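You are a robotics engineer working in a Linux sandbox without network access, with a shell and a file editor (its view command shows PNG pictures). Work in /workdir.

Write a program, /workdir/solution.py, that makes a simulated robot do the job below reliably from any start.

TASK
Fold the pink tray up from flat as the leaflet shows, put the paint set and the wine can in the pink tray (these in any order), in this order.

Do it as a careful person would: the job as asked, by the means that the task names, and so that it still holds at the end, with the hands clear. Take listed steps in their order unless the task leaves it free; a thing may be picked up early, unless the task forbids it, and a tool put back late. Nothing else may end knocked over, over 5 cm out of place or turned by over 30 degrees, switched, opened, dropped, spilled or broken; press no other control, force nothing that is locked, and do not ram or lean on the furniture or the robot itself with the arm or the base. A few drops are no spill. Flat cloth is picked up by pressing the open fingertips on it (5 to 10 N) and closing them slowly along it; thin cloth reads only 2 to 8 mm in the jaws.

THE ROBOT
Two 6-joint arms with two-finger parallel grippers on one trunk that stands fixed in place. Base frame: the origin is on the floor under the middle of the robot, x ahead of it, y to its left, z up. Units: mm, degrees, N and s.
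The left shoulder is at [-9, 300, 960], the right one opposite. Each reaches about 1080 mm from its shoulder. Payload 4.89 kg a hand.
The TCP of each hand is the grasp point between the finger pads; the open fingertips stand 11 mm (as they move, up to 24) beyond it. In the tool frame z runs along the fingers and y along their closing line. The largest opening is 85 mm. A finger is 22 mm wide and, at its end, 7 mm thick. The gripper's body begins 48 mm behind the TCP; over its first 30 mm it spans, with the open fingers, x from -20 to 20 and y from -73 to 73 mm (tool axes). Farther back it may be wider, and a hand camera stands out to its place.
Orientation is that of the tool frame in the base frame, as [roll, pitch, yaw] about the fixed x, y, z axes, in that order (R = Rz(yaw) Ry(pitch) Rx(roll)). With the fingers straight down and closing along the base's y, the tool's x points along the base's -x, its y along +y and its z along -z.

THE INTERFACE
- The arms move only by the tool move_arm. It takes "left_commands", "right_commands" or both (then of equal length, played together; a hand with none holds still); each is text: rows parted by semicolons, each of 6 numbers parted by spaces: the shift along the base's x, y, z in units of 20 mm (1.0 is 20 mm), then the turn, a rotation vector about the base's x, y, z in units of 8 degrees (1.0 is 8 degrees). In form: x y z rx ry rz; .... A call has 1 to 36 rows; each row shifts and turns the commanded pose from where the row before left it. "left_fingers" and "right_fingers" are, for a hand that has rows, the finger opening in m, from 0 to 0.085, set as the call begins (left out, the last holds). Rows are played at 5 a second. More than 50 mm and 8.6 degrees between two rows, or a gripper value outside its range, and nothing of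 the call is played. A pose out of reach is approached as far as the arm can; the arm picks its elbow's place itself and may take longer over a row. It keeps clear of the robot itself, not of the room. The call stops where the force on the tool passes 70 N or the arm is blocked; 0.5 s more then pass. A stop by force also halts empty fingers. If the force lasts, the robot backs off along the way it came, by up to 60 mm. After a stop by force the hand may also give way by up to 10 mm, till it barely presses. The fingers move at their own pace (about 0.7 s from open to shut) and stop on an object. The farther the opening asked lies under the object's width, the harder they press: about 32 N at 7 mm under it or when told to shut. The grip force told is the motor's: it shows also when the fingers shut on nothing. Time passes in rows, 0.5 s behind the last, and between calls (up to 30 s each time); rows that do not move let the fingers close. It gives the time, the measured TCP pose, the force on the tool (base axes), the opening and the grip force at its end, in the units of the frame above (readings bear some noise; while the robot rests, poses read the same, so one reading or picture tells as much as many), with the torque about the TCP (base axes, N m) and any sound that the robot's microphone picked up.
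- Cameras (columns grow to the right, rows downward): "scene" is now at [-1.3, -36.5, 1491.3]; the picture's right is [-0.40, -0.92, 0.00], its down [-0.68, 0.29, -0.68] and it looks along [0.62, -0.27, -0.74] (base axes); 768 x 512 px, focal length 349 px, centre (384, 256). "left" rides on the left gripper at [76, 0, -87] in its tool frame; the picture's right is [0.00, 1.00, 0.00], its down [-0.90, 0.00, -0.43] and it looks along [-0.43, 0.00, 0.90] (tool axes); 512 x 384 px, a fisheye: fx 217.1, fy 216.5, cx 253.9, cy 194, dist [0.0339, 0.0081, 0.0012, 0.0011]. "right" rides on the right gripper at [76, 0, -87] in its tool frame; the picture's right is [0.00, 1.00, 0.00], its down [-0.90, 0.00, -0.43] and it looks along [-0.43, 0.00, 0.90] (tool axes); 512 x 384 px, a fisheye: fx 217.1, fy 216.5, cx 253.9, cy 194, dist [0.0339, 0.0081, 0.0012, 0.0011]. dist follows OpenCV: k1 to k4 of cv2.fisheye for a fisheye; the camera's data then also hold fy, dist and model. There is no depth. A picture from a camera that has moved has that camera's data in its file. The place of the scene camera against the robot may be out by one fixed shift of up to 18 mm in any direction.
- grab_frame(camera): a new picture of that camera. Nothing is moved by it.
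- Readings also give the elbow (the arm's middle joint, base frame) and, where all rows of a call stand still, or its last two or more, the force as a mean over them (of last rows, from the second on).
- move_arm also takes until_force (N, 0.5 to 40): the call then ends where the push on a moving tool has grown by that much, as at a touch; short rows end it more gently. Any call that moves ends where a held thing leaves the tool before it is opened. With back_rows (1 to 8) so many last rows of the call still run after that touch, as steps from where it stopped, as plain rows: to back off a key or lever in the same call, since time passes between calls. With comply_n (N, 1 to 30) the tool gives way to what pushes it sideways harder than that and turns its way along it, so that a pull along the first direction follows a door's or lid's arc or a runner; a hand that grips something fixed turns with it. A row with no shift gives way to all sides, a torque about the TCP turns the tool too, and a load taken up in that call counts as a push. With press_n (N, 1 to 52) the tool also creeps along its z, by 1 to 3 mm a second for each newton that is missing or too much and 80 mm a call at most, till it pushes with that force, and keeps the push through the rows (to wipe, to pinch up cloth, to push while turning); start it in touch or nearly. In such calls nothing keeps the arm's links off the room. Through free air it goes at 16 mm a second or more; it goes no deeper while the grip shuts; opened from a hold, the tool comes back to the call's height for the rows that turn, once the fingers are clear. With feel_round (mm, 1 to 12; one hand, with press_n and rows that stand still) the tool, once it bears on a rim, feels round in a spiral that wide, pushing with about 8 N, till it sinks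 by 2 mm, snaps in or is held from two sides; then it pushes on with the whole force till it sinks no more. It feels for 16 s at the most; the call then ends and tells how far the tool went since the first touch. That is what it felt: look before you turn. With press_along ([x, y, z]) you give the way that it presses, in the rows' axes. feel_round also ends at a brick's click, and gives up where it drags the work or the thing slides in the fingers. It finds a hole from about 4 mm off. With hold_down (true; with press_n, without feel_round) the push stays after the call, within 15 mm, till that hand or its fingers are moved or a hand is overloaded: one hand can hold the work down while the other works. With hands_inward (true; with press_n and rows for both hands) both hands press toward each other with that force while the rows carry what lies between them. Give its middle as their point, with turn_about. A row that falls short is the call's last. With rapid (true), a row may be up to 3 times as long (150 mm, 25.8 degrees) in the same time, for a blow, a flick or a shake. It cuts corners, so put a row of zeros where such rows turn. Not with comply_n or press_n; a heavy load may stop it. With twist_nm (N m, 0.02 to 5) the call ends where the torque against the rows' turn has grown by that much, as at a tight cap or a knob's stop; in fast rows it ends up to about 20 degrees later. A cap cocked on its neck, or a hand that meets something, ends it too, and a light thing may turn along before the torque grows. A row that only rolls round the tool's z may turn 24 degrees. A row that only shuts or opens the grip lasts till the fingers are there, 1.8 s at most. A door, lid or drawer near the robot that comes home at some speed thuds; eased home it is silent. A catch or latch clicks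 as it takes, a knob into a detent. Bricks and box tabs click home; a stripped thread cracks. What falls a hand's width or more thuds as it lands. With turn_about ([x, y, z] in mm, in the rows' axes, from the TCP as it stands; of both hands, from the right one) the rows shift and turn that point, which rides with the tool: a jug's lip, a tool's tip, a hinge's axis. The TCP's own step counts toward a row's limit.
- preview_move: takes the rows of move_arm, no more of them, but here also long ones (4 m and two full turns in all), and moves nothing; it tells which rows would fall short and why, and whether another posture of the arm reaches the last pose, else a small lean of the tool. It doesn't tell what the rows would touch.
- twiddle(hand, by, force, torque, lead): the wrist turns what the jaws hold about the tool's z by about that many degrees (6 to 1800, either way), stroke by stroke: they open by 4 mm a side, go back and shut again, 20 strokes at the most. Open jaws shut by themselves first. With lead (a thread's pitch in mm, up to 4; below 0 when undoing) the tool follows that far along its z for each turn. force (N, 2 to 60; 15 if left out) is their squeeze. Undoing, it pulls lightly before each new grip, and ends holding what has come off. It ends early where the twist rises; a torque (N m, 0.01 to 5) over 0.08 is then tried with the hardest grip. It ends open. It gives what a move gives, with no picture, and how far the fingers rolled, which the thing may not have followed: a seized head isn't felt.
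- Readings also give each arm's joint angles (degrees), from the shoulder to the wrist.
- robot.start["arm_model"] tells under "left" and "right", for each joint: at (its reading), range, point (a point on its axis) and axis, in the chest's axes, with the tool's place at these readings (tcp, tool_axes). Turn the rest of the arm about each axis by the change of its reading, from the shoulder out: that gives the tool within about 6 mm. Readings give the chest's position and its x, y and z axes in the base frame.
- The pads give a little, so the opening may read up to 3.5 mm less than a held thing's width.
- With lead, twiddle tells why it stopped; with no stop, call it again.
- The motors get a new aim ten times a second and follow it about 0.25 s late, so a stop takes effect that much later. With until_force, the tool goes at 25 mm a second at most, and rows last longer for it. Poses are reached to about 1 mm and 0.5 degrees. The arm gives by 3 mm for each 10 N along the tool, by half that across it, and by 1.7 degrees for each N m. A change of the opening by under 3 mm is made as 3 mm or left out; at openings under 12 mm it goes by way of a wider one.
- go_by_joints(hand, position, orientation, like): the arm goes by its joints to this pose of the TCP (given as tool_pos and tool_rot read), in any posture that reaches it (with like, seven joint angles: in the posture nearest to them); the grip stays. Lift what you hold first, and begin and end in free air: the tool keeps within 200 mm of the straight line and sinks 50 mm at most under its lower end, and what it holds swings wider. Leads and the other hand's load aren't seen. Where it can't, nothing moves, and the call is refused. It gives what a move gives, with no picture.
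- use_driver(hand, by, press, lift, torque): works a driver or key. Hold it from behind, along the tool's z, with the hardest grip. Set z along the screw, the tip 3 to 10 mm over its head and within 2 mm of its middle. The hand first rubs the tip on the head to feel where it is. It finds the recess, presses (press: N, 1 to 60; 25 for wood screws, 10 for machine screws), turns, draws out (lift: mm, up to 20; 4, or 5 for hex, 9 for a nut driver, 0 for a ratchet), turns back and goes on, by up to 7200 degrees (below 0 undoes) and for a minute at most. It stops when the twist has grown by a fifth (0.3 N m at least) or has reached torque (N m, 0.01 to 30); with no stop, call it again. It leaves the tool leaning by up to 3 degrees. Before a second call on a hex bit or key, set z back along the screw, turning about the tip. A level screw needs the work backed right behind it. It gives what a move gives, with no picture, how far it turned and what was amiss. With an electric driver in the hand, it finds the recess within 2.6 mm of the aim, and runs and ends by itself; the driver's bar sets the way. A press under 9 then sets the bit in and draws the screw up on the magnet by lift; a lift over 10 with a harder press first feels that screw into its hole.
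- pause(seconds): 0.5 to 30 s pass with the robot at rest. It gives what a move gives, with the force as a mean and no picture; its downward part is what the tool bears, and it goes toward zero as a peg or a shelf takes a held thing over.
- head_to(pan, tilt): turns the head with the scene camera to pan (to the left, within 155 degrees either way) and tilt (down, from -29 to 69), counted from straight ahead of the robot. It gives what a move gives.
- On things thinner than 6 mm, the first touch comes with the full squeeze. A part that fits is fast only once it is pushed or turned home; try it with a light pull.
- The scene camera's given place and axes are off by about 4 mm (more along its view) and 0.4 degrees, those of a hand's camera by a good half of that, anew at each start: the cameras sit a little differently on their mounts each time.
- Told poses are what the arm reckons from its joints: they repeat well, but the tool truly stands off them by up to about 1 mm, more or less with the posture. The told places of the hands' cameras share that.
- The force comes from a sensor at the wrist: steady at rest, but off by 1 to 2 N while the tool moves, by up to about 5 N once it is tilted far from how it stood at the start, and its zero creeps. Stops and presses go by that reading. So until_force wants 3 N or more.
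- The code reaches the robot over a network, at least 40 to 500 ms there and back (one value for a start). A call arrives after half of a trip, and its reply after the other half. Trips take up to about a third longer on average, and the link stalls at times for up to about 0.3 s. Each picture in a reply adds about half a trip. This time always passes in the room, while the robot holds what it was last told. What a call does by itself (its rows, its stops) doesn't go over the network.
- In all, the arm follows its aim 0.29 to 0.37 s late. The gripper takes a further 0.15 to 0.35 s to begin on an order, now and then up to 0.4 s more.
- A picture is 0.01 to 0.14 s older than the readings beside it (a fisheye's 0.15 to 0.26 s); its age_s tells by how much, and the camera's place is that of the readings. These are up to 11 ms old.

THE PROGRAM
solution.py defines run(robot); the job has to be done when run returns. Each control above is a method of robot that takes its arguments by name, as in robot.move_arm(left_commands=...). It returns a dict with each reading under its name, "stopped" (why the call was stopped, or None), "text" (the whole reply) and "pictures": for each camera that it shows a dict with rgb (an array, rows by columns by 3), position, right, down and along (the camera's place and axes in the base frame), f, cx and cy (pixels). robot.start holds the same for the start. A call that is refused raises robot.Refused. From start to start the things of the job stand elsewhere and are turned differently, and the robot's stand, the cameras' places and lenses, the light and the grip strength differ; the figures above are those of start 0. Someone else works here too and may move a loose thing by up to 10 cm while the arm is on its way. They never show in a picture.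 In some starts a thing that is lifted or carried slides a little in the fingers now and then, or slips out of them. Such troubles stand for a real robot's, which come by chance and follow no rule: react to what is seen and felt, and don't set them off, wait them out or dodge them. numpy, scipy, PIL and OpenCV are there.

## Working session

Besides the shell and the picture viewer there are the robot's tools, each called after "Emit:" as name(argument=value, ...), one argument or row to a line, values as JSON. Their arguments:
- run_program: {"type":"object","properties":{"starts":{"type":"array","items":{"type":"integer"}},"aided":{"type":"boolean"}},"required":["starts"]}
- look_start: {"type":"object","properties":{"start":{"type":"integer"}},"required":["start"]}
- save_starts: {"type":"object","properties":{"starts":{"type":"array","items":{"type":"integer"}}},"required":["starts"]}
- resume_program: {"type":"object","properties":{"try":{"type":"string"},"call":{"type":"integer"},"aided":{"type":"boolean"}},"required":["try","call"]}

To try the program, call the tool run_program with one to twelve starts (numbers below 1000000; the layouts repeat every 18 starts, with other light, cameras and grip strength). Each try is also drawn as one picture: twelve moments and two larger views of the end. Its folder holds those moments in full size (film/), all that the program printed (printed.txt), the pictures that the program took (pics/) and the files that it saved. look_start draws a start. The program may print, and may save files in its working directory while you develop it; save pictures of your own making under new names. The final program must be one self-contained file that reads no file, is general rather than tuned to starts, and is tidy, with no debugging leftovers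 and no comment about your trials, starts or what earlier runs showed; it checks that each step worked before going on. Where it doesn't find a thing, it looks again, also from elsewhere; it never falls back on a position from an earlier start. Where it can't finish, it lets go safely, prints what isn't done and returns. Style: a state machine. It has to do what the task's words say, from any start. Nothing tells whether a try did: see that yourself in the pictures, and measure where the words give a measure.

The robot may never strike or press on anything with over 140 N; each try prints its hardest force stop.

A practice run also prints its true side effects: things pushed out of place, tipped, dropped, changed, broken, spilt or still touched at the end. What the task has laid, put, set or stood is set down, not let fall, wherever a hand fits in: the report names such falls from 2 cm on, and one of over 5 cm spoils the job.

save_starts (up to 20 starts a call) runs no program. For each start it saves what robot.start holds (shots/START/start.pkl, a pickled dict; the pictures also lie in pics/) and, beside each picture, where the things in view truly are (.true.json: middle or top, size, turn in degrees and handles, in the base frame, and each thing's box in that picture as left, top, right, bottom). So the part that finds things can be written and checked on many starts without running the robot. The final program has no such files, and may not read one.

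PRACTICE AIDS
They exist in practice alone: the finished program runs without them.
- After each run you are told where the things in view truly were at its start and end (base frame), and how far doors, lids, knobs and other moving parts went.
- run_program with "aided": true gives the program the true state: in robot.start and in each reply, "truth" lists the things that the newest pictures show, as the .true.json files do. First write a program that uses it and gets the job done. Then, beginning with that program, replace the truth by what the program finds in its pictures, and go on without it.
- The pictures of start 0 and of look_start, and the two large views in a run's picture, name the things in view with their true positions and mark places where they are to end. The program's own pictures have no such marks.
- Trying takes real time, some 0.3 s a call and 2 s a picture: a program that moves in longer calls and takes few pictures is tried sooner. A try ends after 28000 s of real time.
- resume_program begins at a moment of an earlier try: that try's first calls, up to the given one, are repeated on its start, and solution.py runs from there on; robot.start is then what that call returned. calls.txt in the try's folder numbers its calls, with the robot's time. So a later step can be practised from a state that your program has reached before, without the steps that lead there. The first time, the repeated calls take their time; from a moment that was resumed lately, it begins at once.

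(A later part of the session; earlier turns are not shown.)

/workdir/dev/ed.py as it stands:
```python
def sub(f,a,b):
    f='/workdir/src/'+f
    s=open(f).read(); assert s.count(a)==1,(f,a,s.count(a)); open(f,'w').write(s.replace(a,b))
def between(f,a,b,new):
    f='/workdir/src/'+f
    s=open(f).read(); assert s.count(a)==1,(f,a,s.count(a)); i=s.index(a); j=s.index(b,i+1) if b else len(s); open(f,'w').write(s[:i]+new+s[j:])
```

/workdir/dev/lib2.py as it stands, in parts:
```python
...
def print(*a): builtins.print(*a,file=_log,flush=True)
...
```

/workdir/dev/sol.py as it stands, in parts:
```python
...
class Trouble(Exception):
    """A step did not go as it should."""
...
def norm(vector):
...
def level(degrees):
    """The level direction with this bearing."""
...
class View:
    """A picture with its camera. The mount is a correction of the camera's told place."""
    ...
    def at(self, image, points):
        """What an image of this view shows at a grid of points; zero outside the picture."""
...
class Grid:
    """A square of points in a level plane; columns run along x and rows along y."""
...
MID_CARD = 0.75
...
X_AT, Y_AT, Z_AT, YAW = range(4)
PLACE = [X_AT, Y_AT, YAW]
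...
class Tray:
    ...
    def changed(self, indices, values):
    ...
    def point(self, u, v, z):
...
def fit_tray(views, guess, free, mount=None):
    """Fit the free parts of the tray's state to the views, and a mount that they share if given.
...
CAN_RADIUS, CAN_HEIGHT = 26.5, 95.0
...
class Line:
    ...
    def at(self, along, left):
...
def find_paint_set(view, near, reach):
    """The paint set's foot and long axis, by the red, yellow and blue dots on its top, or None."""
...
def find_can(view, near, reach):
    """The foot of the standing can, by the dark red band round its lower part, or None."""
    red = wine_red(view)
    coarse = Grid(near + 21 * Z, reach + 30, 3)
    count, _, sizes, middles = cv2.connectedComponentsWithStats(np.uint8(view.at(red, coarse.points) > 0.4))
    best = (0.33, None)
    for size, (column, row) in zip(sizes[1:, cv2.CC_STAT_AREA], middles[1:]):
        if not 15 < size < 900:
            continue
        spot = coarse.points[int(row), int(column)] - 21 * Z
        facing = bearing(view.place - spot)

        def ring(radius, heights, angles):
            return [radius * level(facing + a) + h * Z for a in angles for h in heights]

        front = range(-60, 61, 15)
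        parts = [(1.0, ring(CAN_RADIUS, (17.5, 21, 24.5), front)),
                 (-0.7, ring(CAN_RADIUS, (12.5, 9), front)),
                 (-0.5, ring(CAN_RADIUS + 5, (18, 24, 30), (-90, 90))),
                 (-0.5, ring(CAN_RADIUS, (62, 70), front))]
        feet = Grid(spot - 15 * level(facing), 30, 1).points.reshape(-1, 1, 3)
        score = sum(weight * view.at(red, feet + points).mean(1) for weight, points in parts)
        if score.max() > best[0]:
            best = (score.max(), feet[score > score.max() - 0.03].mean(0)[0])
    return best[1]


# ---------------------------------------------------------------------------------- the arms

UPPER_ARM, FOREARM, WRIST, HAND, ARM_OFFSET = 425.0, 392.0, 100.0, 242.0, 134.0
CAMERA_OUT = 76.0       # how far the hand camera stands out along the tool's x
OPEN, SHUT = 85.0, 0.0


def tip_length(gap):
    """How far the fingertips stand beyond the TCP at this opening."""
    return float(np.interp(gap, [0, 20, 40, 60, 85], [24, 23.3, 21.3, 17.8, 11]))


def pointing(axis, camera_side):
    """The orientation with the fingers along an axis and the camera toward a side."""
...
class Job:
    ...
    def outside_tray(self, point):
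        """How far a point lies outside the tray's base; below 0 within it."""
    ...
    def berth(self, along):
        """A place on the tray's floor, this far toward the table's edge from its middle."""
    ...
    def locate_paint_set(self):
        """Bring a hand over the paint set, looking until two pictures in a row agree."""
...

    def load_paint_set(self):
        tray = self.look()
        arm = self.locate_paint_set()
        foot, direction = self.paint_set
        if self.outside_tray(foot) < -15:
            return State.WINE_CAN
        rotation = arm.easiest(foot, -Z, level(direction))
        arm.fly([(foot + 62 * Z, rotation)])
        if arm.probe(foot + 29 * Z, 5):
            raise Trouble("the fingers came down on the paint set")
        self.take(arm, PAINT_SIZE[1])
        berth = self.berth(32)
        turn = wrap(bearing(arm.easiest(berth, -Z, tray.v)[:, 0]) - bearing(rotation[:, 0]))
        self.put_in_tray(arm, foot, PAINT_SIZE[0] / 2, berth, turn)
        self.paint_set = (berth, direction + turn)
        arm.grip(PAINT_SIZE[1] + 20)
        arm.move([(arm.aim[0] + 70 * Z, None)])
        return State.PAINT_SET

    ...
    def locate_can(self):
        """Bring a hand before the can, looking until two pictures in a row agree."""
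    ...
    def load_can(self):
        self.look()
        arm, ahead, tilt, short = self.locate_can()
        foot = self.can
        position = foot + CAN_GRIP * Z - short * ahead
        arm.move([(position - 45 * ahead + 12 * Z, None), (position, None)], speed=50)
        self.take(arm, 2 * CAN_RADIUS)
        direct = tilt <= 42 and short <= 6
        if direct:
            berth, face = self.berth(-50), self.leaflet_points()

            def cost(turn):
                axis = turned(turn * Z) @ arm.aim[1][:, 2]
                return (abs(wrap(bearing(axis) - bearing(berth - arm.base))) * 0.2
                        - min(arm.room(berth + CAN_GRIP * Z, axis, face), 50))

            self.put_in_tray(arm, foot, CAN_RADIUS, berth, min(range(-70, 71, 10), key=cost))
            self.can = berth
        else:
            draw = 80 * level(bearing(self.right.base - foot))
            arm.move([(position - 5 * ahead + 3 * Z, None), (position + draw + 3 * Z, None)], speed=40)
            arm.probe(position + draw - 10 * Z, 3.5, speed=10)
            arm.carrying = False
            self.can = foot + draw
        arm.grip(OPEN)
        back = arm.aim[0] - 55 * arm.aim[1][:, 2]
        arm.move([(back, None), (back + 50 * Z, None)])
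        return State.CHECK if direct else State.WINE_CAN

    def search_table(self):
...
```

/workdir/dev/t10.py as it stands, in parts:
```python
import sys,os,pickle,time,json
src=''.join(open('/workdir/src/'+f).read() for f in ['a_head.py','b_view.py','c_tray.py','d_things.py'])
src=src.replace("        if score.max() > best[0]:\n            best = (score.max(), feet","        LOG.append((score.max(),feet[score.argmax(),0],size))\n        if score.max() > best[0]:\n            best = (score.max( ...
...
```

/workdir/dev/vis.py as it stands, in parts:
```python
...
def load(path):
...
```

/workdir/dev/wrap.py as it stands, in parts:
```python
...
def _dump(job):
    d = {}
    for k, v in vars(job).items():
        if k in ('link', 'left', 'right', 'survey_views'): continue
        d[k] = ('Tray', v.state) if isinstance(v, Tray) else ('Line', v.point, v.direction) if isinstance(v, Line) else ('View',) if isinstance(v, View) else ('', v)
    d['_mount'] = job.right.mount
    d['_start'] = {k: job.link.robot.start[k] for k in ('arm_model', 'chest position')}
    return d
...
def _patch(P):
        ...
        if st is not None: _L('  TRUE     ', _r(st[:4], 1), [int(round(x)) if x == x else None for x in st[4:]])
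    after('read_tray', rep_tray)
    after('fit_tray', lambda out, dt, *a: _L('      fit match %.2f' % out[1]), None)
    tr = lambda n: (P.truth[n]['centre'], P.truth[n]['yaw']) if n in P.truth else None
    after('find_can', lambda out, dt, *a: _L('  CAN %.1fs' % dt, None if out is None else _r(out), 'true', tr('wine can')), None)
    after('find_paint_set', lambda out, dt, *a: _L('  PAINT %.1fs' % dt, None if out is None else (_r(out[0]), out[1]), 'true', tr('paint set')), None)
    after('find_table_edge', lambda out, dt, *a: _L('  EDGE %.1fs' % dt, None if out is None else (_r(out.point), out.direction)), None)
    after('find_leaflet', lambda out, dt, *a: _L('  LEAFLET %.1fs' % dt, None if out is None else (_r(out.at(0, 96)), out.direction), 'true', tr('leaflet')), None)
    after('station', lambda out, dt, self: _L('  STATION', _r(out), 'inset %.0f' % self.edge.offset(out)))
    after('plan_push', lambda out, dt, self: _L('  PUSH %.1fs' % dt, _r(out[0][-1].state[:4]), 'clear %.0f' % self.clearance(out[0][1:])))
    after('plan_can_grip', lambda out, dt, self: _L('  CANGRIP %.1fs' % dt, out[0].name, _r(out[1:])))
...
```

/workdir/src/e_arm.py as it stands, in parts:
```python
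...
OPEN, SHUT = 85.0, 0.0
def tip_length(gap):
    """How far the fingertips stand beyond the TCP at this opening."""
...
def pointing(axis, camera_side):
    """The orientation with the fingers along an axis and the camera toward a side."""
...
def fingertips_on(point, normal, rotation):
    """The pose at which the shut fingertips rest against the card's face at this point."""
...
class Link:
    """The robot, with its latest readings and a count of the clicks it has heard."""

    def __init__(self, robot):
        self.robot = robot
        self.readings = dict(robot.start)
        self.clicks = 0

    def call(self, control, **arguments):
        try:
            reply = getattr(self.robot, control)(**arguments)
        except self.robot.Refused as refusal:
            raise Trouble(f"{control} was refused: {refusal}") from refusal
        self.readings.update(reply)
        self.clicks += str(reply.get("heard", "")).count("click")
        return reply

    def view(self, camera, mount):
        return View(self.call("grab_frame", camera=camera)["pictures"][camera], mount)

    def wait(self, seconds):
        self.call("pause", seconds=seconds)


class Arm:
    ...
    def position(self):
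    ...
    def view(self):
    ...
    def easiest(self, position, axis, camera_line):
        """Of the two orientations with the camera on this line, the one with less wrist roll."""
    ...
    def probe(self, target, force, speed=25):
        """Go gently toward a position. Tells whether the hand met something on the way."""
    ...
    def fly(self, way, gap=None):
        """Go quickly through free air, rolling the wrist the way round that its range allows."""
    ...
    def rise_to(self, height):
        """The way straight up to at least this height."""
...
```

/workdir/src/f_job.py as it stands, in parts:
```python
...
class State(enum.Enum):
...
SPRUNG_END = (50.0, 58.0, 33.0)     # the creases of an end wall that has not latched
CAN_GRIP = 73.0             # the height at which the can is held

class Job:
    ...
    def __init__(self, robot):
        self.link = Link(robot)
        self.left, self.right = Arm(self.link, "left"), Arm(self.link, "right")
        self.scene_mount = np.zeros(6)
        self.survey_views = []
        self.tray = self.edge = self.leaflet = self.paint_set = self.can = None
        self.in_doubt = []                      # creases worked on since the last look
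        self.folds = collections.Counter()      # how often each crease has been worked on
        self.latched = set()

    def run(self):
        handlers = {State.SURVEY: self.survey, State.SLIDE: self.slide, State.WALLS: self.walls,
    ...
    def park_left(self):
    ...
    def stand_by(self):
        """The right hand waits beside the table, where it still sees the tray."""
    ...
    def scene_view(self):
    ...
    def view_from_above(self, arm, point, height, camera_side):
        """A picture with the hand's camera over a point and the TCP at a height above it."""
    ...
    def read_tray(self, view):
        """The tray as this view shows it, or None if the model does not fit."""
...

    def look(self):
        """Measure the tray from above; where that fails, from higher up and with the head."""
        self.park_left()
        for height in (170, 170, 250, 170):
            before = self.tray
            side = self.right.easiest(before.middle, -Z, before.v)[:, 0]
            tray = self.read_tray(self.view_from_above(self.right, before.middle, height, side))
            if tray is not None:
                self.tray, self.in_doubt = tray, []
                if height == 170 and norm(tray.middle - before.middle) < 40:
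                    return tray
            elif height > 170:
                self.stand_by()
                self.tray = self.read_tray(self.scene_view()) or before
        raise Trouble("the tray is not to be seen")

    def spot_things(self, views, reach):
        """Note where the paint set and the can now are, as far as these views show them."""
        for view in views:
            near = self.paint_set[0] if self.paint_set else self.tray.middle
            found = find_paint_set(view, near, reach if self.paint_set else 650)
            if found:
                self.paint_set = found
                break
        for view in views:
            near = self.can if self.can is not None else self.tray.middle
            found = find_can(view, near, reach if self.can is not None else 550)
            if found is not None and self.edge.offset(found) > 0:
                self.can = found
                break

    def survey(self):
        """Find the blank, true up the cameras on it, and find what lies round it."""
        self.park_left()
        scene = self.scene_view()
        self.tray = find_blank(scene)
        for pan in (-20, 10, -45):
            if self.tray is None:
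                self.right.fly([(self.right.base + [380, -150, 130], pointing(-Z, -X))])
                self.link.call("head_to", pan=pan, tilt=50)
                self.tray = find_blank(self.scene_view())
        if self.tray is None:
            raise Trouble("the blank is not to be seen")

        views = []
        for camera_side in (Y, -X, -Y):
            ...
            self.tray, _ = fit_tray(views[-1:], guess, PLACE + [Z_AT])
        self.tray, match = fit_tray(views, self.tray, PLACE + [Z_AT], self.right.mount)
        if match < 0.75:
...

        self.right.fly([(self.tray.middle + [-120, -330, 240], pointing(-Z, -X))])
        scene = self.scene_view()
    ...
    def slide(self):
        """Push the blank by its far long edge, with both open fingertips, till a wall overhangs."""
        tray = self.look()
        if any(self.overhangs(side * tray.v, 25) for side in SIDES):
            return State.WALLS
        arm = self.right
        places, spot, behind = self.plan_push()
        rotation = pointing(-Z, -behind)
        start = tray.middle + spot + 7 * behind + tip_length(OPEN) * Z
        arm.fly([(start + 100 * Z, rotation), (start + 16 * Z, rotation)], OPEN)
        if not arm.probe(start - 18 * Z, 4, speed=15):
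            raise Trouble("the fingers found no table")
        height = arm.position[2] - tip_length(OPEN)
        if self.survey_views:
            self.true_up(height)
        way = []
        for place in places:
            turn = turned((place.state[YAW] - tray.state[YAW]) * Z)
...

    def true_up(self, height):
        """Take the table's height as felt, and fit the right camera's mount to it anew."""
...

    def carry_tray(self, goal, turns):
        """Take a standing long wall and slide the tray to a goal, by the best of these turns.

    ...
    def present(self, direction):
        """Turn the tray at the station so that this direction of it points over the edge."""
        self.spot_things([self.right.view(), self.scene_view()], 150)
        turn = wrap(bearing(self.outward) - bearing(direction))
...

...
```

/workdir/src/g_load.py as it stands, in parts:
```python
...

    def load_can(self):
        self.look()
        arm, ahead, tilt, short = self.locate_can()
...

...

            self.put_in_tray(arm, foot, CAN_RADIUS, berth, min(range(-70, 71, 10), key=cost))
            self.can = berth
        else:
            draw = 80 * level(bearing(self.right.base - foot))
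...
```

View /tmp/a.png

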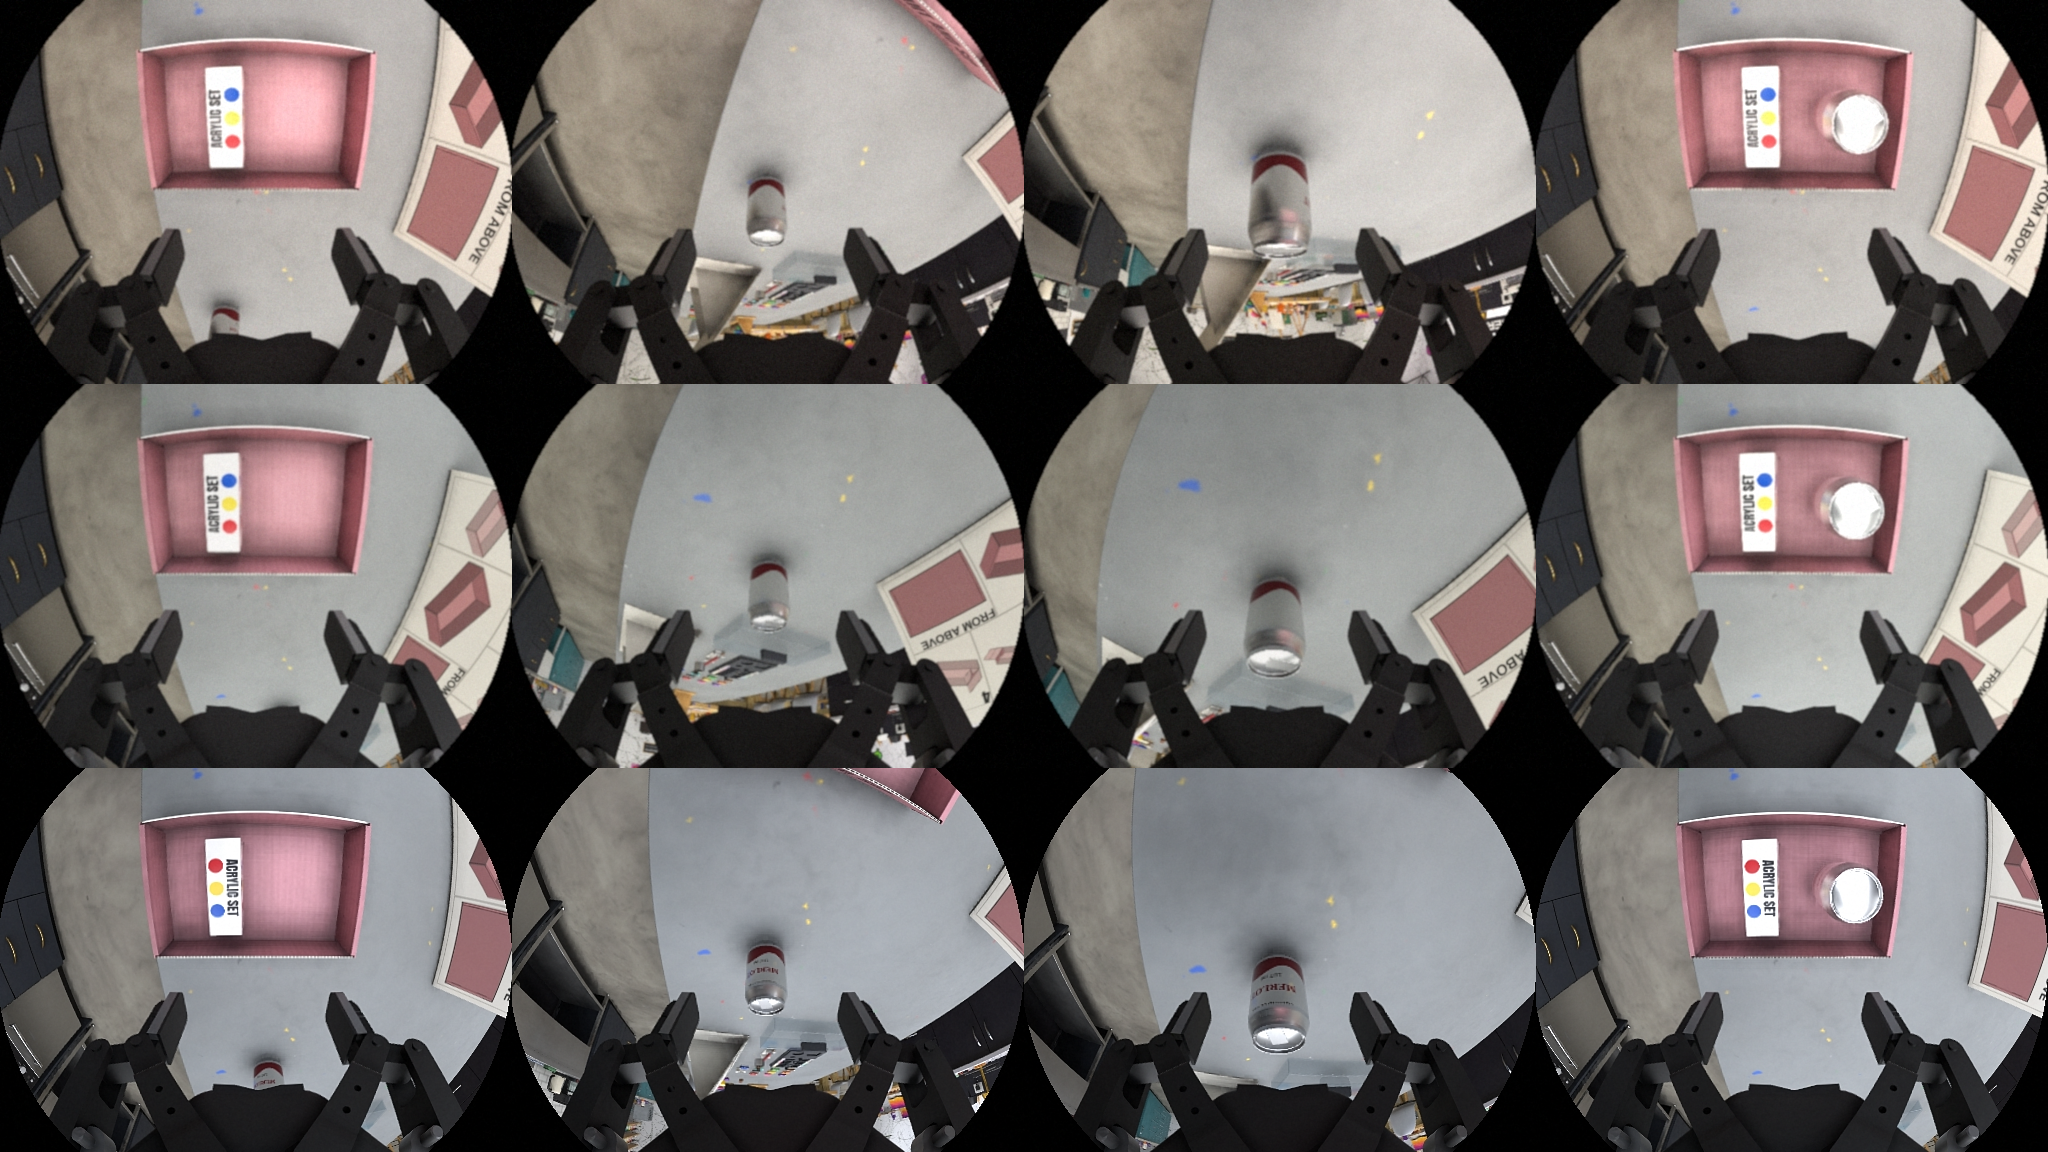

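```bash
cd /workdir/dev; python - <<'EOF'
from ed import *
# survey: feel the height there
between('f_job.py',"        self.tray, match = fit_tray(views, self.tray, PLACE + [Z_AT], self.right.mount)","        self.right.fly([(self.tray.middle + [-120","""        self.tray = self.tray.changed(Z_AT, self.feel_table())
        self.tray, match = fit_tray(views, self.tray, PLACE, self.right.mount)
        if match < 0.75:
            self.right.mount[:] = 0
            raise Trouble("the pictures of the blank do not agree")

""")
sub('f_job.py',"self.right.fly([(self.tray.middle + [-120, -330, 240], pointing(-Z, -X))])","aside = self.tray.middle + [-120, -330, 240]\n        self.right.fly(self.right.rise_to(self.table + 170) + [(aside, pointing(-Z, -X))], OPEN)")
sub('f_job.py',"    def survey(self):\n",'''    def feel_table(self):
        """The table's height, by a touch on the middle of the blank."""
        arm = self.right
        touch, _ = fingertips_on(self.tray.point(0, 0, MID_CARD), Z, arm.aim[1])
        arm.fly([(touch + 22 * Z, None)], SHUT)
        if not arm.probe(touch - 22 * Z, 4, speed=15):
            raise Trouble("the fingers found no table")
        return self.table + arm.position[2] - touch[2]

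    def survey(self):
''')
between('f_job.py',"        height = arm.position[2] - tip_length(OPEN)\n","        way = []\n","")
between('f_job.py',"    def true_up(self, height):","    def carry_tray","")
sub('f_job.py',"(start + 16 * Z, rotation)], OPEN)\n        if not arm.probe(start - 18 * Z, 4, speed=15):","(start + 10 * Z, rotation)], OPEN)\n        if not arm.probe(start - 12 * Z, 4, speed=15):")
sub('f_job.py',"        self.survey_views = []\n","        self.top_view = None\n        self.looked_at_call = None\n")
between('f_job.py',"    def look(self):","    def spot_things",'''    def look(self):
        """Measure the tray from above; where that fails, from higher up and with the head."""
        if self.looked_at_call == self.link.calls:
            return self.tray
        self.park_left()
        for height in (170, 170, 250, 170):
            before = self.tray
            side = self.right.easiest(before.middle, -Z, before.v)[:, 0]
            self.top_view = self.view_from_above(self.right, before.middle, height, side)
            tray = self.read_tray(self.top_view)
            if tray is not None:
                self.tray, self.in_doubt = tray, []
                if height == 170 and norm(tray.middle - before.middle) < 40:
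                    self.looked_at_call = self.link.calls
                    return tray
            elif height > 170:
                self.stand_by()
                self.tray = self.read_tray(self.scene_view()) or before
        raise Trouble("the tray is not to be seen")

''')
sub('f_job.py',"self.spot_things([self.right.view(), self.scene_view()], 150)","self.spot_things([self.top_view, self.scene_view()], 150)")
sub('e_arm.py',"        self.clicks = 0\n\n    def call(self, control, **arguments):\n","        self.calls = self.clicks = 0\n\n    def call(self, control, **arguments):\n        self.calls += 1\n")
sub('e_arm.py','with its latest readings and a count of the clicks it has heard.','with its latest readings and counts of its calls and of the clicks it has heard.')
sub('d_things.py',"    return best[1]\n\n\n","""    return best[1]


def can_top_shows(view, foot):
    \"\"\"Whether the bare metal top of a can that stands about here shows against the pink.\"\"\"
    red, green, _ = np.moveaxis(view.rgb + 10, 2, 0)
    tops = Grid(foot + CAN_HEIGHT * Z, 22, 2).points.reshape(-1, 1, 3)

    def tints(radii):
        ring = [radius * level(angle) for radius in radii for angle in range(0, 360, 15)]
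        return view.at(np.log(red / green), tops + ring)

    return (np.median(tints([34]), 1) - np.percentile(tints([6, 12, 17]), 90, 1)).max() > 0.1


""")
sub('g_load.py',"""        tray = self.look()
        arm = self.locate_paint_set()
        foot, direction = self.paint_set
        if self.outside_tray(foot) < -15:
            return State.WINE_CAN
""","""        tray = self.look()
        if self.paint_set_is_in():
            return State.WINE_CAN
        arm = self.locate_paint_set()
        foot, direction = self.paint_set
""")
sub('g_load.py',"    def load_paint_set(self):\n",'''    def paint_set_is_in(self):
        found = find_paint_set(self.top_view, self.tray.middle, 90)
        return bool(found) and self.outside_tray(found[0]) < -15

    def load_paint_set(self):
''')
sub('g_load.py',"        self.look()\n        arm, ahead, tilt, short = self.locate_can()\n","        self.look()\n        if can_top_shows(self.top_view, self.berth(CAN_BERTH)):\n            return State.CHECK\n        arm, ahead, tilt, short = self.locate_can()\n")
sub('g_load.py',"self.berth(-50)","self.berth(CAN_BERTH)")
sub('g_load.py',"self.berth(32)","self.berth(PAINT_BERTH)")
sub('g_load.py',"        direct = tilt <= 42 and short <= 6\n        if direct:\n","        if tilt <= 42 and short <= 6:\n")
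sub('g_load.py',"        return State.CHECK if direct else State.WINE_CAN\n","        return State.WINE_CAN\n")
sub('g_load.py',"""        tray = self.look()
        return State.DONE
""","""        \"\"\"With the hands clear, both things must still be in the tray.\"\"\"
        self.look()
        if not self.paint_set_is_in():
            return State.PAINT_SET
        return State.DONE if can_top_shows(self.top_view, self.berth(CAN_BERTH)) else State.WINE_CAN
""")
sub('f_job.py',"CAN_GRIP = 73.0 ","PAINT_BERTH, CAN_BERTH = 32.0, -50.0    # from the tray's middle toward the table's edge\nCAN_GRIP = 73.0 ")
EOF
sed -i "s/if k in ('link', 'left', 'right', 'survey_views'): continue/if k in ('link', 'left', 'right', 'top_view', 'looked_at_call'): continue/" wrap.py
sed -i "s/^    after('station'/    after('can_top_shows', lambda out, dt, *a: _L('  CANTOP', out), None)\n    after('feel_table', lambda out, dt, *a: _L('  TABLE %.1f' % out))\n    after('station'/" wrap.py
python build.py --troubles 4; cat > t12.py <<'EOF'
import sol,glob,re,inspect
from sol import *
from vis import load
src=inspect.getsource(can_top_shows).replace('> 0.1','')
exec(src)
for s,c in ((5,[652,38]),(0,[619,-281]),(2,[665,-162])):
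    fs=sorted(glob.glob(f'/workdir/runs/029_start{s}/pics/*_right.png'))
    print(s,[round(float(can_top_shows(View(load(f)),np.array([*c,741.5]))),2) for f in (fs[-8],fs[-7],fs[-4],fs[-1])])
EOF
python t12.py
```

```text
5 [0.0, 0.17, 0.16, 0.34]
0 [0.01, 0.08, 0.1, 0.33]
2 [0.0, 0.12, 0.12, 0.36]
```

```bash
cd /workdir/dev; python - <<'EOF'
from ed import *
between('d_things.py',"    tops = Grid(foot + CAN_HEIGHT","\n\n\n","""    tops = Grid(foot + CAN_HEIGHT * Z, 22, 2).points.reshape(-1, 1, 3)
    ring = np.array([level(angle) for angle in range(0, 360, 10)])
    inside, outside = (view.at(np.log(red / green), tops + radius * ring) for radius in (18, 31))
    return np.percentile(outside - inside, 25, axis=1).max() > 0.12""")
sub('g_load.py',"        if can_top_shows(self.top_view, self.berth(CAN_BERTH)):\n","        if self.can_is_in():\n")
sub('g_load.py',"State.DONE if can_top_shows(self.top_view, self.berth(CAN_BERTH)) else","State.DONE if self.can_is_in() else")
sub('g_load.py',"    def load_can(self):\n",'''    def can_is_in(self):
        return self.can_was_put and can_top_shows(self.top_view, self.berth(CAN_BERTH))

    def load_can(self):
''')
sub('g_load.py',"            self.can = berth\n","            self.can, self.can_was_put = berth, True\n")
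sub('f_job.py',"        self.latched = set()\n","        self.latched = set()\n        self.can_was_put = False\n")
EOF
python build.py --troubles 4; sed -i "s/'> 0.1'/'> 0.12'/" t12.py; python t12.py
```

```text
5 [0.0, 0.03, 0.04, 0.32]
0 [0.0, 0.02, 0.02, 0.3]
2 [0.0, 0.01, 0.01, 0.3]
```

Emit:
run_program(
  starts=[1,3,4,6,7,8,9,11,13,14,16,17],
  aided=true,
)

```text
start 1: the program ran to its end; ended at 603 s after 238 calls; force stops 0; side effects: none; picture: runs/030_start1/film.png
truly, at the start (base frame, mm): pink tray middle [777.0, -123.0, 741.0], turned 144.0 degrees; paint set middle [634.0, 263.0, 758.0], turned -80.0 degrees; pink tray inside top [775.0, -126.0, 742.0], turned 144.0 degrees; wine can middle [1057.0, -383.0, 787.0], turned 116.0 degrees; pink tray back wall middle [719.0, -201.0, 741.0], turned to -0.0 degrees (shut 90.0, open 0.0); pink tray right back ear middle [608.0, -116.0, 741.0], turned to -0.0 degrees (shut 90.0, open 0.0); pink tray left back ear middle [833.0, -283.0, 741.0], turned to -0.0 degrees (shut 90.0, open 0.0); pink tray right outer wall middle [667.0, -41.0, 741.0], turned to 0.0 degrees (shut 90.0, open 0.0); pink tray right wall top middle [644.0, -25.0, 741.0], turned to -0.0 degrees (shut 90.0, open 0.0); pink tray right inner wall middle [621.0, -8.0, 741.0], turned to -0.0 degrees (shut 90.0, open 0.0); pink tray right front ear middle [721.0, 37.0, 741.0], turned to -0.0 degrees (shut 90.0, open 0.0); pink tray left outer wall middle [887.0, -204.0, 741.0], turned to 0.0 degrees (shut 90.0, open 0.0); pink tray left wall top middle [910.0, -221.0, 741.0], turned to -0.0 degrees (shut 90.0, open 0.0); leaflet middle [955.0, 161.0, 873.0], turned -27.0 degrees
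truly, at the end (base frame, mm): pink tray middle [761.0, -141.0, 741.0], turned -136.0 degrees; paint set middle [737.0, -162.0, 760.0], turned -46.0 degrees; pink tray inside top [764.0, -144.0, 742.0], turned -136.0 degrees; wine can middle [797.0, -107.0, 789.0], turned 136.0 degrees; pink tray right wall top middle [683.0, -217.0, 793.0], turned to 89.0 degrees (shut 90.0, open 0.0); pink tray right outer wall middle [682.0, -219.0, 767.0], turned to 89.5 degrees (shut 90.0, open 0.0); pink tray back wall middle [811.0, -192.0, 767.0], turned to 89.3 degrees (shut 90.0, open 0.0); pink tray front wall middle [712.0, -90.0, 767.0], turned to 90.0 degrees (shut 90.0, open 0.0); pink tray left wall top middle [839.0, -65.0, 793.0], turned to 89.2 degrees (shut 90.0, open 0.0); pink tray left inner wall middle [837.0, -67.0, 767.0], turned to 90.0 degrees (shut 90.0, open 0.0); pink tray left outer wall middle [841.0, -64.0, 767.0], turned to 89.5 degrees (shut 90.0, open 0.0); pink tray left back ear middle [867.0, -94.0, 766.0], turned to 89.6 degrees (shut 90.0, open 0.0); pink tray left front ear middle [811.0, -37.0, 765.0], turned to 89.6 degrees (shut 90.0, open 0.0)
truly, parts that move: pink tray back wall turns from 90 (shut) to 0 (open) degrees: -0 at the start, -0 to 151.3 on the way, 89.3 at the end; pink tray right back ear turns from 90 (shut) to 0 (open) degrees: -0 at the start, -32.7 to 149.4 on the way, 89.6 at the end; pink tray left back ear turns from 90 (shut) to 0 (open) degrees: -0 at the start, -32.7 to 148.8 on the way, 89.6 at the end; pink tray right outer wall turns from 90 (shut) to 0 (open) degrees: 0 at the start, -2 to 90.5 on the way, 89.5 at the end; pink tray right wall top turns from 90 (shut) to 0 (open) degrees: -0 at the start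, -0 to 104.2 on the way, 89 at the end; pink tray right inner wall turns from 90 (shut) to 0 (open) degrees: -0 at the start, -0 to 106 on the way, 90.2 at the end; pink tray right front ear turns from 90 (shut) to 0 (open) degrees: -0 at the start, -27.7 to 148.8 on the way, 89.6 at the end; pink tray left outer wall turns from 90 (shut) to 0 (open) degrees: 0 at the start, -0.2 to 90.5 on the way, 89.5 at the end
The tray is folded and loaded.

start 3: the program ran to its end; ended at 594 s after 224 calls; force stops 0; side effects: none; picture: runs/030_start3/film.png
truly, at the start (base frame, mm): pink tray middle [691.0, 52.0, 741.0], turned -170.0 degrees; paint set middle [321.0, 7.0, 758.0], turned -48.0 degrees; pink tray inside top [691.0, 48.0, 742.0], turned -170.0 degrees; wine can middle [1030.0, 123.0, 787.0], turned 111.0 degrees; leaflet middle [662.0, 384.0, 873.0], turned -10.0 degrees; pink tray right front ear middle [537.0, 123.0, 741.0], turned to -0.0 degrees (shut 90.0, open 0.0); pink tray right back ear middle [569.0, -66.0, 741.0], turned to -0.0 degrees (shut 90.0, open 0.0); pink tray front wall middle [674.0, 148.0, 741.0], turned to -0.0 degrees (shut 90.0, open 0.0); pink tray right outer wall middle [556.0, 29.0, 741.0], turned to 0.0 degrees (shut 90.0, open 0.0); pink tray right wall top middle [528.0, 24.0, 741.0], turned to -0.0 degrees (shut 90.0, open 0.0); pink tray right inner wall middle [500.0, 20.0, 741.0], turned to -0.0 degrees (shut 90.0, open 0.0); pink tray back wall middle [707.0, -44.0, 741.0], turned to -0.0 degrees (shut 90.0, open 0.0); pink tray left front ear middle [813.0, 170.0, 741.0], turned to -0.0 degrees (shut 90.0, open 0.0); pink tray left outer wall middle [826.0, 75.0, 741.0], turned to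 0.0 degrees (shut 90.0, open 0.0); pink tray left back ear middle [845.0, -19.0, 741.0], turned to -0.0 degrees (shut 90.0, open 0.0)
truly, at the end (base frame, mm): pink tray middle [700.0, -10.0, 741.0], turned 91.0 degrees; paint set middle [702.0, -42.0, 760.0], turned -179.0 degrees; pink tray inside top [696.0, -10.0, 742.0], turned 91.0 degrees; wine can middle [695.0, 42.0, 789.0], turned 101.0 degrees; pink tray left wall top middle [702.0, -118.0, 793.0], turned to 88.5 degrees (shut 90.0, open 0.0); pink tray left outer wall middle [702.0, -121.0, 767.0], turned to 89.5 degrees (shut 90.0, open 0.0); pink tray left inner wall middle [702.0, -115.0, 767.0], turned to 90.7 degrees (shut 90.0, open 0.0); pink tray back wall middle [629.0, -11.0, 767.0], turned to 90.1 degrees (shut 90.0, open 0.0); pink tray front wall middle [771.0, -8.0, 767.0], turned to 89.3 degrees (shut 90.0, open 0.0); leaflet middle [662.0, 384.0, 873.0], turned -10.0 degrees; pink tray right wall top middle [698.0, 99.0, 793.0], turned to 88.9 degrees (shut 90.0, open 0.0); pink tray right inner wall middle [698.0, 96.0, 767.0], turned to 90.3 degrees (shut 90.0, open 0.0); pink tray right outer wall middle [698.0, 101.0, 767.0], turned to 89.5 degrees (shut 90.0, open 0.0); pink tray right back ear middle [659.0, 98.0, 765.0], turned to 89.6 degrees (shut 90.0, open 0.0); pink tray right front ear middle [738.0, 100.0, 766.0], turned to 89.6 degrees (shut 90.0, open 0.0)
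truly, parts that move: pink tray right front ear turns from 90 (shut) to 0 (open) degrees: -0 at the start, -27.7 to 148.1 on the way, 89.6 at the end; pink tray right back ear turns from 90 (shut) to 0 (open) degrees: -0 at the start, -26.3 to 142 on the way, 89.6 at the end; pink tray front wall turns from 90 (shut) to 0 (open) degrees: -0 at the start, -0.1 to 149.8 on the way, 89.3 at the end; pink tray right outer wall turns from 90 (shut) to 0 (open) degrees: 0 at the start, -0.5 to 90.5 on the way, 89.5 at the end; pink tray right wall top turns from 90 (shut) to 0 (open) degrees: -0 at the start, -0 to 101.1 on the way, 88.9 at the end; pink tray right inner wall turns from 90 (shut) to 0 (open) degrees: -0 at the start, -0 to 105.4 on the way, 90.3 at the end; pink tray back wall turns from 90 (shut) to 0 (open) degrees: -0 at the start, -0 to 148.5 on the way, 90.1 at the end; pink tray left front ear turns from 90 (shut) to 0 (open) degrees: -0 at the start, -27.7 to 140.7 on the way, 89.6 at the end
The tray is folded and loaded.

start 4: the program ran to its end; ended at 549 s after 224 calls; force stops 0; side effects: none; picture: runs/030_start4/film.png
truly, at the start (base frame, mm): pink tray middle [696.0, -11.0, 741.0], turned 163.0 degrees; paint set middle [368.0, -4.0, 758.0], turned 134.0 degrees; pink tray inside top [694.0, -15.0, 742.0], turned 163.0 degrees; wine can middle [999.0, 54.0, 787.0], turned 112.0 degrees; leaflet middle [674.0, 272.0, 873.0], turned -2.0 degrees; pink tray right front ear middle [589.0, 121.0, 741.0], turned to -0.0 degrees (shut 90.0, open 0.0); pink tray back wall middle [668.0, -104.0, 741.0], turned to -0.0 degrees (shut 90.0, open 0.0); pink tray right back ear middle [534.0, -62.0, 741.0], turned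 to -0.0 degrees (shut 90.0, open 0.0); pink tray front wall middle [723.0, 82.0, 741.0], turned to -0.0 degrees (shut 90.0, open 0.0); pink tray left back ear middle [802.0, -142.0, 741.0], turned to -0.0 degrees (shut 90.0, open 0.0); pink tray right outer wall middle [564.0, 29.0, 741.0], turned to 0.0 degrees (shut 90.0, open 0.0); pink tray right wall top middle [537.0, 37.0, 741.0], turned to -0.0 degrees (shut 90.0, open 0.0); pink tray right inner wall middle [511.0, 45.0, 741.0], turned to -0.0 degrees (shut 90.0, open 0.0); pink tray left front ear middle [857.0, 41.0, 741.0], turned to -0.0 degrees (shut 90.0, open 0.0); pink tray left outer wall middle [827.0, -50.0, 741.0], turned to 0.0 degrees (shut 90.0, open 0.0); pink tray left wall top middle [854.0, -58.0, 741.0], turned to -0.0 degrees (shut 90.0, open 0.0)
truly, at the end (base frame, mm): pink tray middle [698.0, -61.0, 741.0], turned -90.0 degrees; paint set middle [699.0, -93.0, 760.0], turned 179.0 degrees; pink tray inside top [702.0, -61.0, 742.0], turned -90.0 degrees; wine can middle [696.0, -9.0, 789.0], turned 91.0 degrees; pink tray right wall top middle [697.0, -170.0, 793.0], turned to 88.9 degrees (shut 90.0, open 0.0); pink tray right outer wall middle [697.0, -172.0, 767.0], turned to 89.5 degrees (shut 90.0, open 0.0); pink tray right inner wall middle [697.0, -167.0, 767.0], turned to 90.3 degrees (shut 90.0, open 0.0); pink tray back wall middle [769.0, -62.0, 767.0], turned to 89.3 degrees (shut 90.0, open 0.0); pink tray front wall middle [627.0, -61.0, 767.0], turned to 89.9 degrees (shut 90.0, open 0.0); pink tray left wall top middle [699.0, 48.0, 793.0], turned to 88.8 degrees (shut 90.0, open 0.0); pink tray left inner wall middle [699.0, 45.0, 767.0], turned to 90.4 degrees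 (shut 90.0, open 0.0); leaflet middle [674.0, 277.0, 873.0], turned -3.0 degrees; pink tray left outer wall middle [699.0, 50.0, 767.0], turned to 89.5 degrees (shut 90.0, open 0.0); pink tray left back ear middle [738.0, 47.0, 766.0], turned to 89.6 degrees (shut 90.0, open 0.0); pink tray left front ear middle [659.0, 48.0, 766.0], turned to 89.6 degrees (shut 90.0, open 0.0)
truly, parts that move: pink tray right front ear turns from 90 (shut) to 0 (open) degrees: -0 at the start, -27.7 to 145.6 on the way, 89.6 at the end; pink tray back wall turns from 90 (shut) to 0 (open) degrees: -0 at the start, -0 to 149.9 on the way, 89.3 at the end; pink tray right back ear turns from 90 (shut) to 0 (open) degrees: -0 at the start, -27.7 to 144.3 on the way, 89.6 at the end; pink tray front wall turns from 90 (shut) to 0 (open) degrees: -0 at the start, -0.1 to 149.9 on the way, 89.9 at the end; pink tray left back ear turns from 90 (shut) to 0 (open) degrees: -0 at the start, -27.7 to 145.4 on the way, 89.6 at the end; pink tray right outer wall turns from 90 (shut) to 0 (open) degrees: 0 at the start, -1.5 to 90.5 on the way, 89.5 at the end; pink tray right wall top turns from 90 (shut) to 0 (open) degrees: -0 at the start, -0 to 104.2 on the way, 88.9 at the end; pink tray right inner wall turns from 90 (shut) to 0 (open) degrees: -0 at the start, -0 to 106.2 on the way, 90.3 at the end
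The tray is folded and loaded.

start 6: the program ran to its end; ended at 201 s after 78 calls; force stops 0; side effects: kit tray is still touched; picture: runs/030_start6/film.png
truly, at the start (base frame, mm): pink tray middle [746.0, -159.0, 741.0], turned 33.0 degrees; paint set middle [391.0, -169.0, 758.0], turned 42.0 degrees; pink tray inside top [744.0, -156.0, 742.0], turned 33.0 degrees; wine can middle [1006.0, -242.0, 787.0], turned -49.0 degrees; leaflet middle [626.0, 177.0, 873.0], turned -14.0 degrees; pink tray left inner wall middle [585.0, -266.0, 741.0], turned to 0.0 degrees (shut 90.0, open 0.0); pink tray left front ear middle [682.0, -316.0, 741.0], turned to 0.0 degrees (shut 90.0, open 0.0); pink tray left wall top middle [608.0, -250.0, 741.0], turned to 0.0 degrees (shut 90.0, open 0.0); pink tray back wall middle [693.0, -78.0, 741.0], turned to 0.0 degrees (shut 90.0, open 0.0); pink tray left outer wall middle [632.0, -235.0, 741.0], turned to 0.0 degrees (shut 90.0, open 0.0); pink tray left back ear middle [577.0, -157.0, 741.0], turned to 0.0 degrees (shut 90.0, open 0.0); pink tray right back ear middle [811.0, -2.0, 741.0], turned to 0.0 degrees (shut 90.0, open 0.0); pink tray front wall middle [800.0, -240.0, 741.0], turned to 0.0 degrees (shut 90.0, open 0.0)
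truly, at the end (base frame, mm): pink tray middle [805.0, -292.0, 741.0], turned 25.0 degrees; paint set middle [391.0, -169.0, 758.0], turned 42.0 degrees; pink tray inside top [803.0, -288.0, 742.0], turned 25.0 degrees; wine can middle [1045.0, -297.0, 787.0], turned -53.0 degrees; pink tray back wall middle [764.0, -203.0, 741.0], turned to 0.1 degrees (shut 90.0, open 0.0); pink tray front wall middle [845.0, -380.0, 741.0], turned to 0.0 degrees (shut 90.0, open 0.0); pink tray left outer wall middle [680.0, -349.0, 741.0], turned to 0.0 degrees (shut 90.0, open 0.0); pink tray right outer wall middle [929.0, -234.0, 741.0], turned to 0.0 degrees (shut 90.0, open 0.0); pink tray left back ear middle [637.0, -264.0, 741.0], turned to 0.0 degrees (shut 90.0, open 0.0); pink tray right back ear middle [892.0, -146.0, 741.0], turned to 0.2 degrees (shut 90.0, open 0.0); pink tray left wall top middle [655.0, -361.0, 741.0], turned to 0.0 degrees (shut 90.0, open 0.0); pink tray right wall top middle [955.0, -222.0, 741.0], turned to -0.0 degrees (shut 90.0, open 0.0); pink tray left front ear middle [718.0, -437.0, 741.0], turned to -0.0 degrees (shut 90.0, open 0.0); pink tray left inner wall middle [629.0, -373.0, 741.0], turned to 0.0 degrees (shut 90.0, open 0.0); pink tray right front ear middle [972.0, -319.0, 741.0], turned to 0.0 degrees (shut 90.0, open 0.0); pink tray right inner wall middle [980.0, -210.0, 741.0], turned to -0.0 degrees (shut 90.0, open 0.0)
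truly, parts that move: pink tray left inner wall turns from 90 (shut) to 0 (open) degrees: 0 at the start, 0 to 0 on the way, 0 at the end; pink tray left front ear turns from 90 (shut) to 0 (open) degrees: 0 at the start, 0 to 0 on the way, -0 at the end; pink tray left wall top turns from 90 (shut) to 0 (open) degrees: 0 at the start, 0 to 0 on the way, 0 at the end; pink tray back wall turns from 90 (shut) to 0 (open) degrees: 0 at the start, -0.1 to 0.2 on the way, 0.1 at the end; pink tray left outer wall turns from 90 (shut) to 0 (open) degrees: 0 at the start, 0 to 0 on the way, 0 at the end; pink tray left back ear turns from 90 (shut) to 0 (open) degrees: 0 at the start, 0 to 0 on the way, 0 at the end; pink tray right back ear turns from 90 (shut) to 0 (open) degrees: 0 at the start, 0 to 0.2 on the way, 0.2 at the end; pink tray front wall turns from 90 (shut) to 0 (open) degrees: 0 at the start, 0 to 0 on the way, 0 at the end
While trying to fold up the long walls: the right hand did not get to its place.
While trying to fold up the long walls: the right hand did not get to its place.
While trying to fold up the long walls: the right hand did not get to its place.
While withdrawing: the right hand did not get to its place.
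While trying to fold up the long walls: the right hand did not get to its place.
While withdrawing: the right hand did not get to its place.

start 7: the program ran to its end; ended at 564 s after 224 calls; force stops 0; side effects: none; picture: runs/030_start7/film.png
truly, at the start (base frame, mm): pink tray middle [740.0, -53.0, 741.0], turned 16.0 degrees; paint set middle [463.0, 25.0, 758.0], turned -116.0 degrees; pink tray inside top [739.0, -49.0, 742.0], turned 16.0 degrees; wine can middle [1033.0, 113.0, 787.0], turned 91.0 degrees; pink tray left front ear middle [633.0, -184.0, 741.0], turned to -0.0 degrees (shut 90.0, open 0.0); pink tray front wall middle [768.0, -146.0, 741.0], turned to -0.0 degrees (shut 90.0, open 0.0); leaflet middle [719.0, 323.0, 873.0], turned -10.0 degrees; pink tray left outer wall middle [609.0, -91.0, 741.0], turned to 0.0 degrees (shut 90.0, open 0.0); pink tray left wall top middle [582.0, -99.0, 741.0], turned to -0.0 degrees (shut 90.0, open 0.0); pink tray left inner wall middle [555.0, -107.0, 741.0], turned to -0.0 degrees (shut 90.0, open 0.0); pink tray left back ear middle [579.0, 0.0, 741.0], turned to -0.0 degrees (shut 90.0, open 0.0); pink tray right front ear middle [902.0, -105.0, 741.0], turned to -0.0 degrees (shut 90.0, open 0.0); pink tray back wall middle [713.0, 41.0, 741.0], turned to -0.0 degrees (shut 90.0, open 0.0)
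truly, at the end (base frame, mm): pink tray middle [742.0, -61.0, 741.0], turned -90.0 degrees; paint set middle [742.0, -93.0, 760.0], turned -179.0 degrees; pink tray inside top [746.0, -61.0, 742.0], turned -90.0 degrees; wine can middle [737.0, -9.0, 789.0], turned 61.0 degrees; pink tray right wall top middle [743.0, -170.0, 793.0], turned to 88.7 degrees (shut 90.0, open 0.0); pink tray right outer wall middle [743.0, -173.0, 767.0], turned to 89.5 degrees (shut 90.0, open 0.0); pink tray right inner wall middle [743.0, -167.0, 767.0], turned to 90.5 degrees (shut 90.0, open 0.0); pink tray front wall middle [671.0, -62.0, 767.0], turned to 90.1 degrees (shut 90.0, open 0.0); pink tray back wall middle [813.0, -61.0, 767.0], turned to 89.3 degrees (shut 90.0, open 0.0); pink tray left wall top middle [741.0, 47.0, 793.0], turned to 89.1 degrees (shut 90.0, open 0.0); pink tray left inner wall middle [742.0, 44.0, 767.0], turned to 90.1 degrees (shut 90.0, open 0.0); pink tray left outer wall middle [741.0, 50.0, 767.0], turned to 89.5 degrees (shut 90.0, open 0.0); pink tray left front ear middle [702.0, 47.0, 765.0], turned to 89.6 degrees (shut 90.0, open 0.0); pink tray left back ear middle [781.0, 47.0, 766.0], turned to 89.6 degrees (shut 90.0, open 0.0); leaflet middle [719.0, 323.0, 873.0], turned -10.0 degrees
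truly, parts that move: pink tray left front ear turns from 90 (shut) to 0 (open) degrees: -0 at the start, -27.7 to 141 on the way, 89.6 at the end; pink tray front wall turns from 90 (shut) to 0 (open) degrees: -0 at the start, -0 to 150.1 on the way, 90.1 at the end; pink tray left outer wall turns from 90 (shut) to 0 (open) degrees: 0 at the start, -1.1 to 90.5 on the way, 89.5 at the end; pink tray left wall top turns from 90 (shut) to 0 (open) degrees: -0 at the start, -0 to 103.7 on the way, 89.1 at the end; pink tray left inner wall turns from 90 (shut) to 0 (open) degrees: -0 at the start, -0 to 106.3 on the way, 90.1 at the end; pink tray left back ear turns from 90 (shut) to 0 (open) degrees: -0 at the start, -28 to 150.5 on the way, 89.6 at the end; pink tray right front ear turns from 90 (shut) to 0 (open) degrees: -0 at the start, -27.7 to 147.4 on the way, 89.6 at the end; pink tray back wall turns from 90 (shut) to 0 (open) degrees: -0 at the start, -0.1 to 150.3 on the way, 89.3 at the end
The tray is folded and loaded.

start 8: the program ran to its end; ended at 78 s after 31 calls; force stops 0; side effects: none; picture: runs/030_start8/film.png
truly, at the start (base frame, mm): pink tray middle [762.0, 10.0, 741.0], turned 27.0 degrees; paint set middle [417.0, -28.0, 758.0], turned -59.0 degrees; pink tray inside top [761.0, 13.0, 742.0], turned 27.0 degrees; wine can middle [1033.0, 124.0, 787.0], turned -49.0 degrees; pink tray left front ear middle [680.0, -138.0, 741.0], turned to -0.0 degrees (shut 90.0, open 0.0); leaflet middle [593.0, 283.0, 873.0], turned 9.0 degrees; pink tray left inner wall middle [590.0, -77.0, 741.0], turned to -0.0 degrees (shut 90.0, open 0.0); pink tray left wall top middle [615.0, -64.0, 741.0], turned to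 -0.0 degrees (shut 90.0, open 0.0); pink tray left outer wall middle [640.0, -51.0, 741.0], turned to 0.0 degrees (shut 90.0, open 0.0); pink tray left back ear middle [594.0, 33.0, 741.0], turned to -0.0 degrees (shut 90.0, open 0.0); pink tray front wall middle [806.0, -77.0, 741.0], turned to -0.0 degrees (shut 90.0, open 0.0); pink tray back wall middle [719.0, 97.0, 741.0], turned to -0.0 degrees (shut 90.0, open 0.0)
truly, at the end (base frame, mm): pink tray middle [762.0, 10.0, 741.0], turned 27.0 degrees; paint set middle [417.0, -28.0, 758.0], turned -59.0 degrees; pink tray inside top [761.0, 13.0, 742.0], turned 27.0 degrees; wine can middle [1033.0, 124.0, 787.0], turned -49.0 degrees; pink tray right back ear middle [845.0, 158.0, 741.0], turned to 0.0 degrees (shut 90.0, open 0.0); pink tray back wall middle [719.0, 97.0, 741.0], turned to -0.0 degrees (shut 90.0, open 0.0); pink tray right outer wall middle [885.0, 71.0, 741.0], turned to 0.0 degrees (shut 90.0, open 0.0); pink tray right wall top middle [910.0, 84.0, 741.0], turned to -0.0 degrees (shut 90.0, open 0.0); pink tray right inner wall middle [935.0, 96.0, 741.0], turned to -0.0 degrees (shut 90.0, open 0.0); leaflet middle [593.0, 283.0, 873.0], turned 9.0 degrees; pink tray left back ear middle [594.0, 33.0, 741.0], turned to 0.0 degrees (shut 90.0, open 0.0); pink tray right front ear middle [930.0, -13.0, 741.0], turned to 0.0 degrees (shut 90.0, open 0.0); pink tray front wall middle [806.0, -77.0, 741.0], turned to 0.0 degrees (shut 90.0, open 0.0); pink tray left outer wall middle [640.0, -51.0, 741.0], turned to 0.0 degrees (shut 90.0, open 0.0); pink tray left wall top middle [615.0, -64.0, 741.0], turned to -0.0 degrees (shut 90.0, open 0.0); pink tray left inner wall middle [590.0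, -77.0, 741.0], turned to -0.0 degrees (shut 90.0, open 0.0)
truly, parts that move: pink tray left front ear turns from 90 (shut) to 0 (open) degrees: -0 at the start, -0 to -0 on the way, 0 at the end; pink tray left inner wall turns from 90 (shut) to 0 (open) degrees: -0 at the start, -0 to -0 on the way, -0 at the end; pink tray left wall top turns from 90 (shut) to 0 (open) degrees: -0 at the start, -0 to -0 on the way, -0 at the end; pink tray left outer wall turns from 90 (shut) to 0 (open) degrees: 0 at the start, 0 to 0 on the way, 0 at the end; pink tray left back ear turns from 90 (shut) to 0 (open) degrees: -0 at the start, -0 to -0 on the way, 0 at the end; pink tray front wall turns from 90 (shut) to 0 (open) degrees: -0 at the start, -0 to -0 on the way, 0 at the end; pink tray back wall turns from 90 (shut) to 0 (open) degrees: -0 at the start, -0 to -0 on the way, -0 at the end; pink tray right outer wall turns from 90 (shut) to 0 (open) degrees: 0 at the start, 0 to 0 on the way, 0 at the end
While trying to slide the blank to the table's edge: the right hand did not get to its place.
While trying to slide the blank to the table's edge: the right hand did not get to its place.
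While trying to slide the blank to the table's edge: the right hand did not get to its place.
While trying to slide the blank to the table's edge: the right hand did not get to its place.

start 9: the program ran to its end; ended at 550 s after 229 calls; force stops 0; side effects: none; picture: runs/030_start9/film.png
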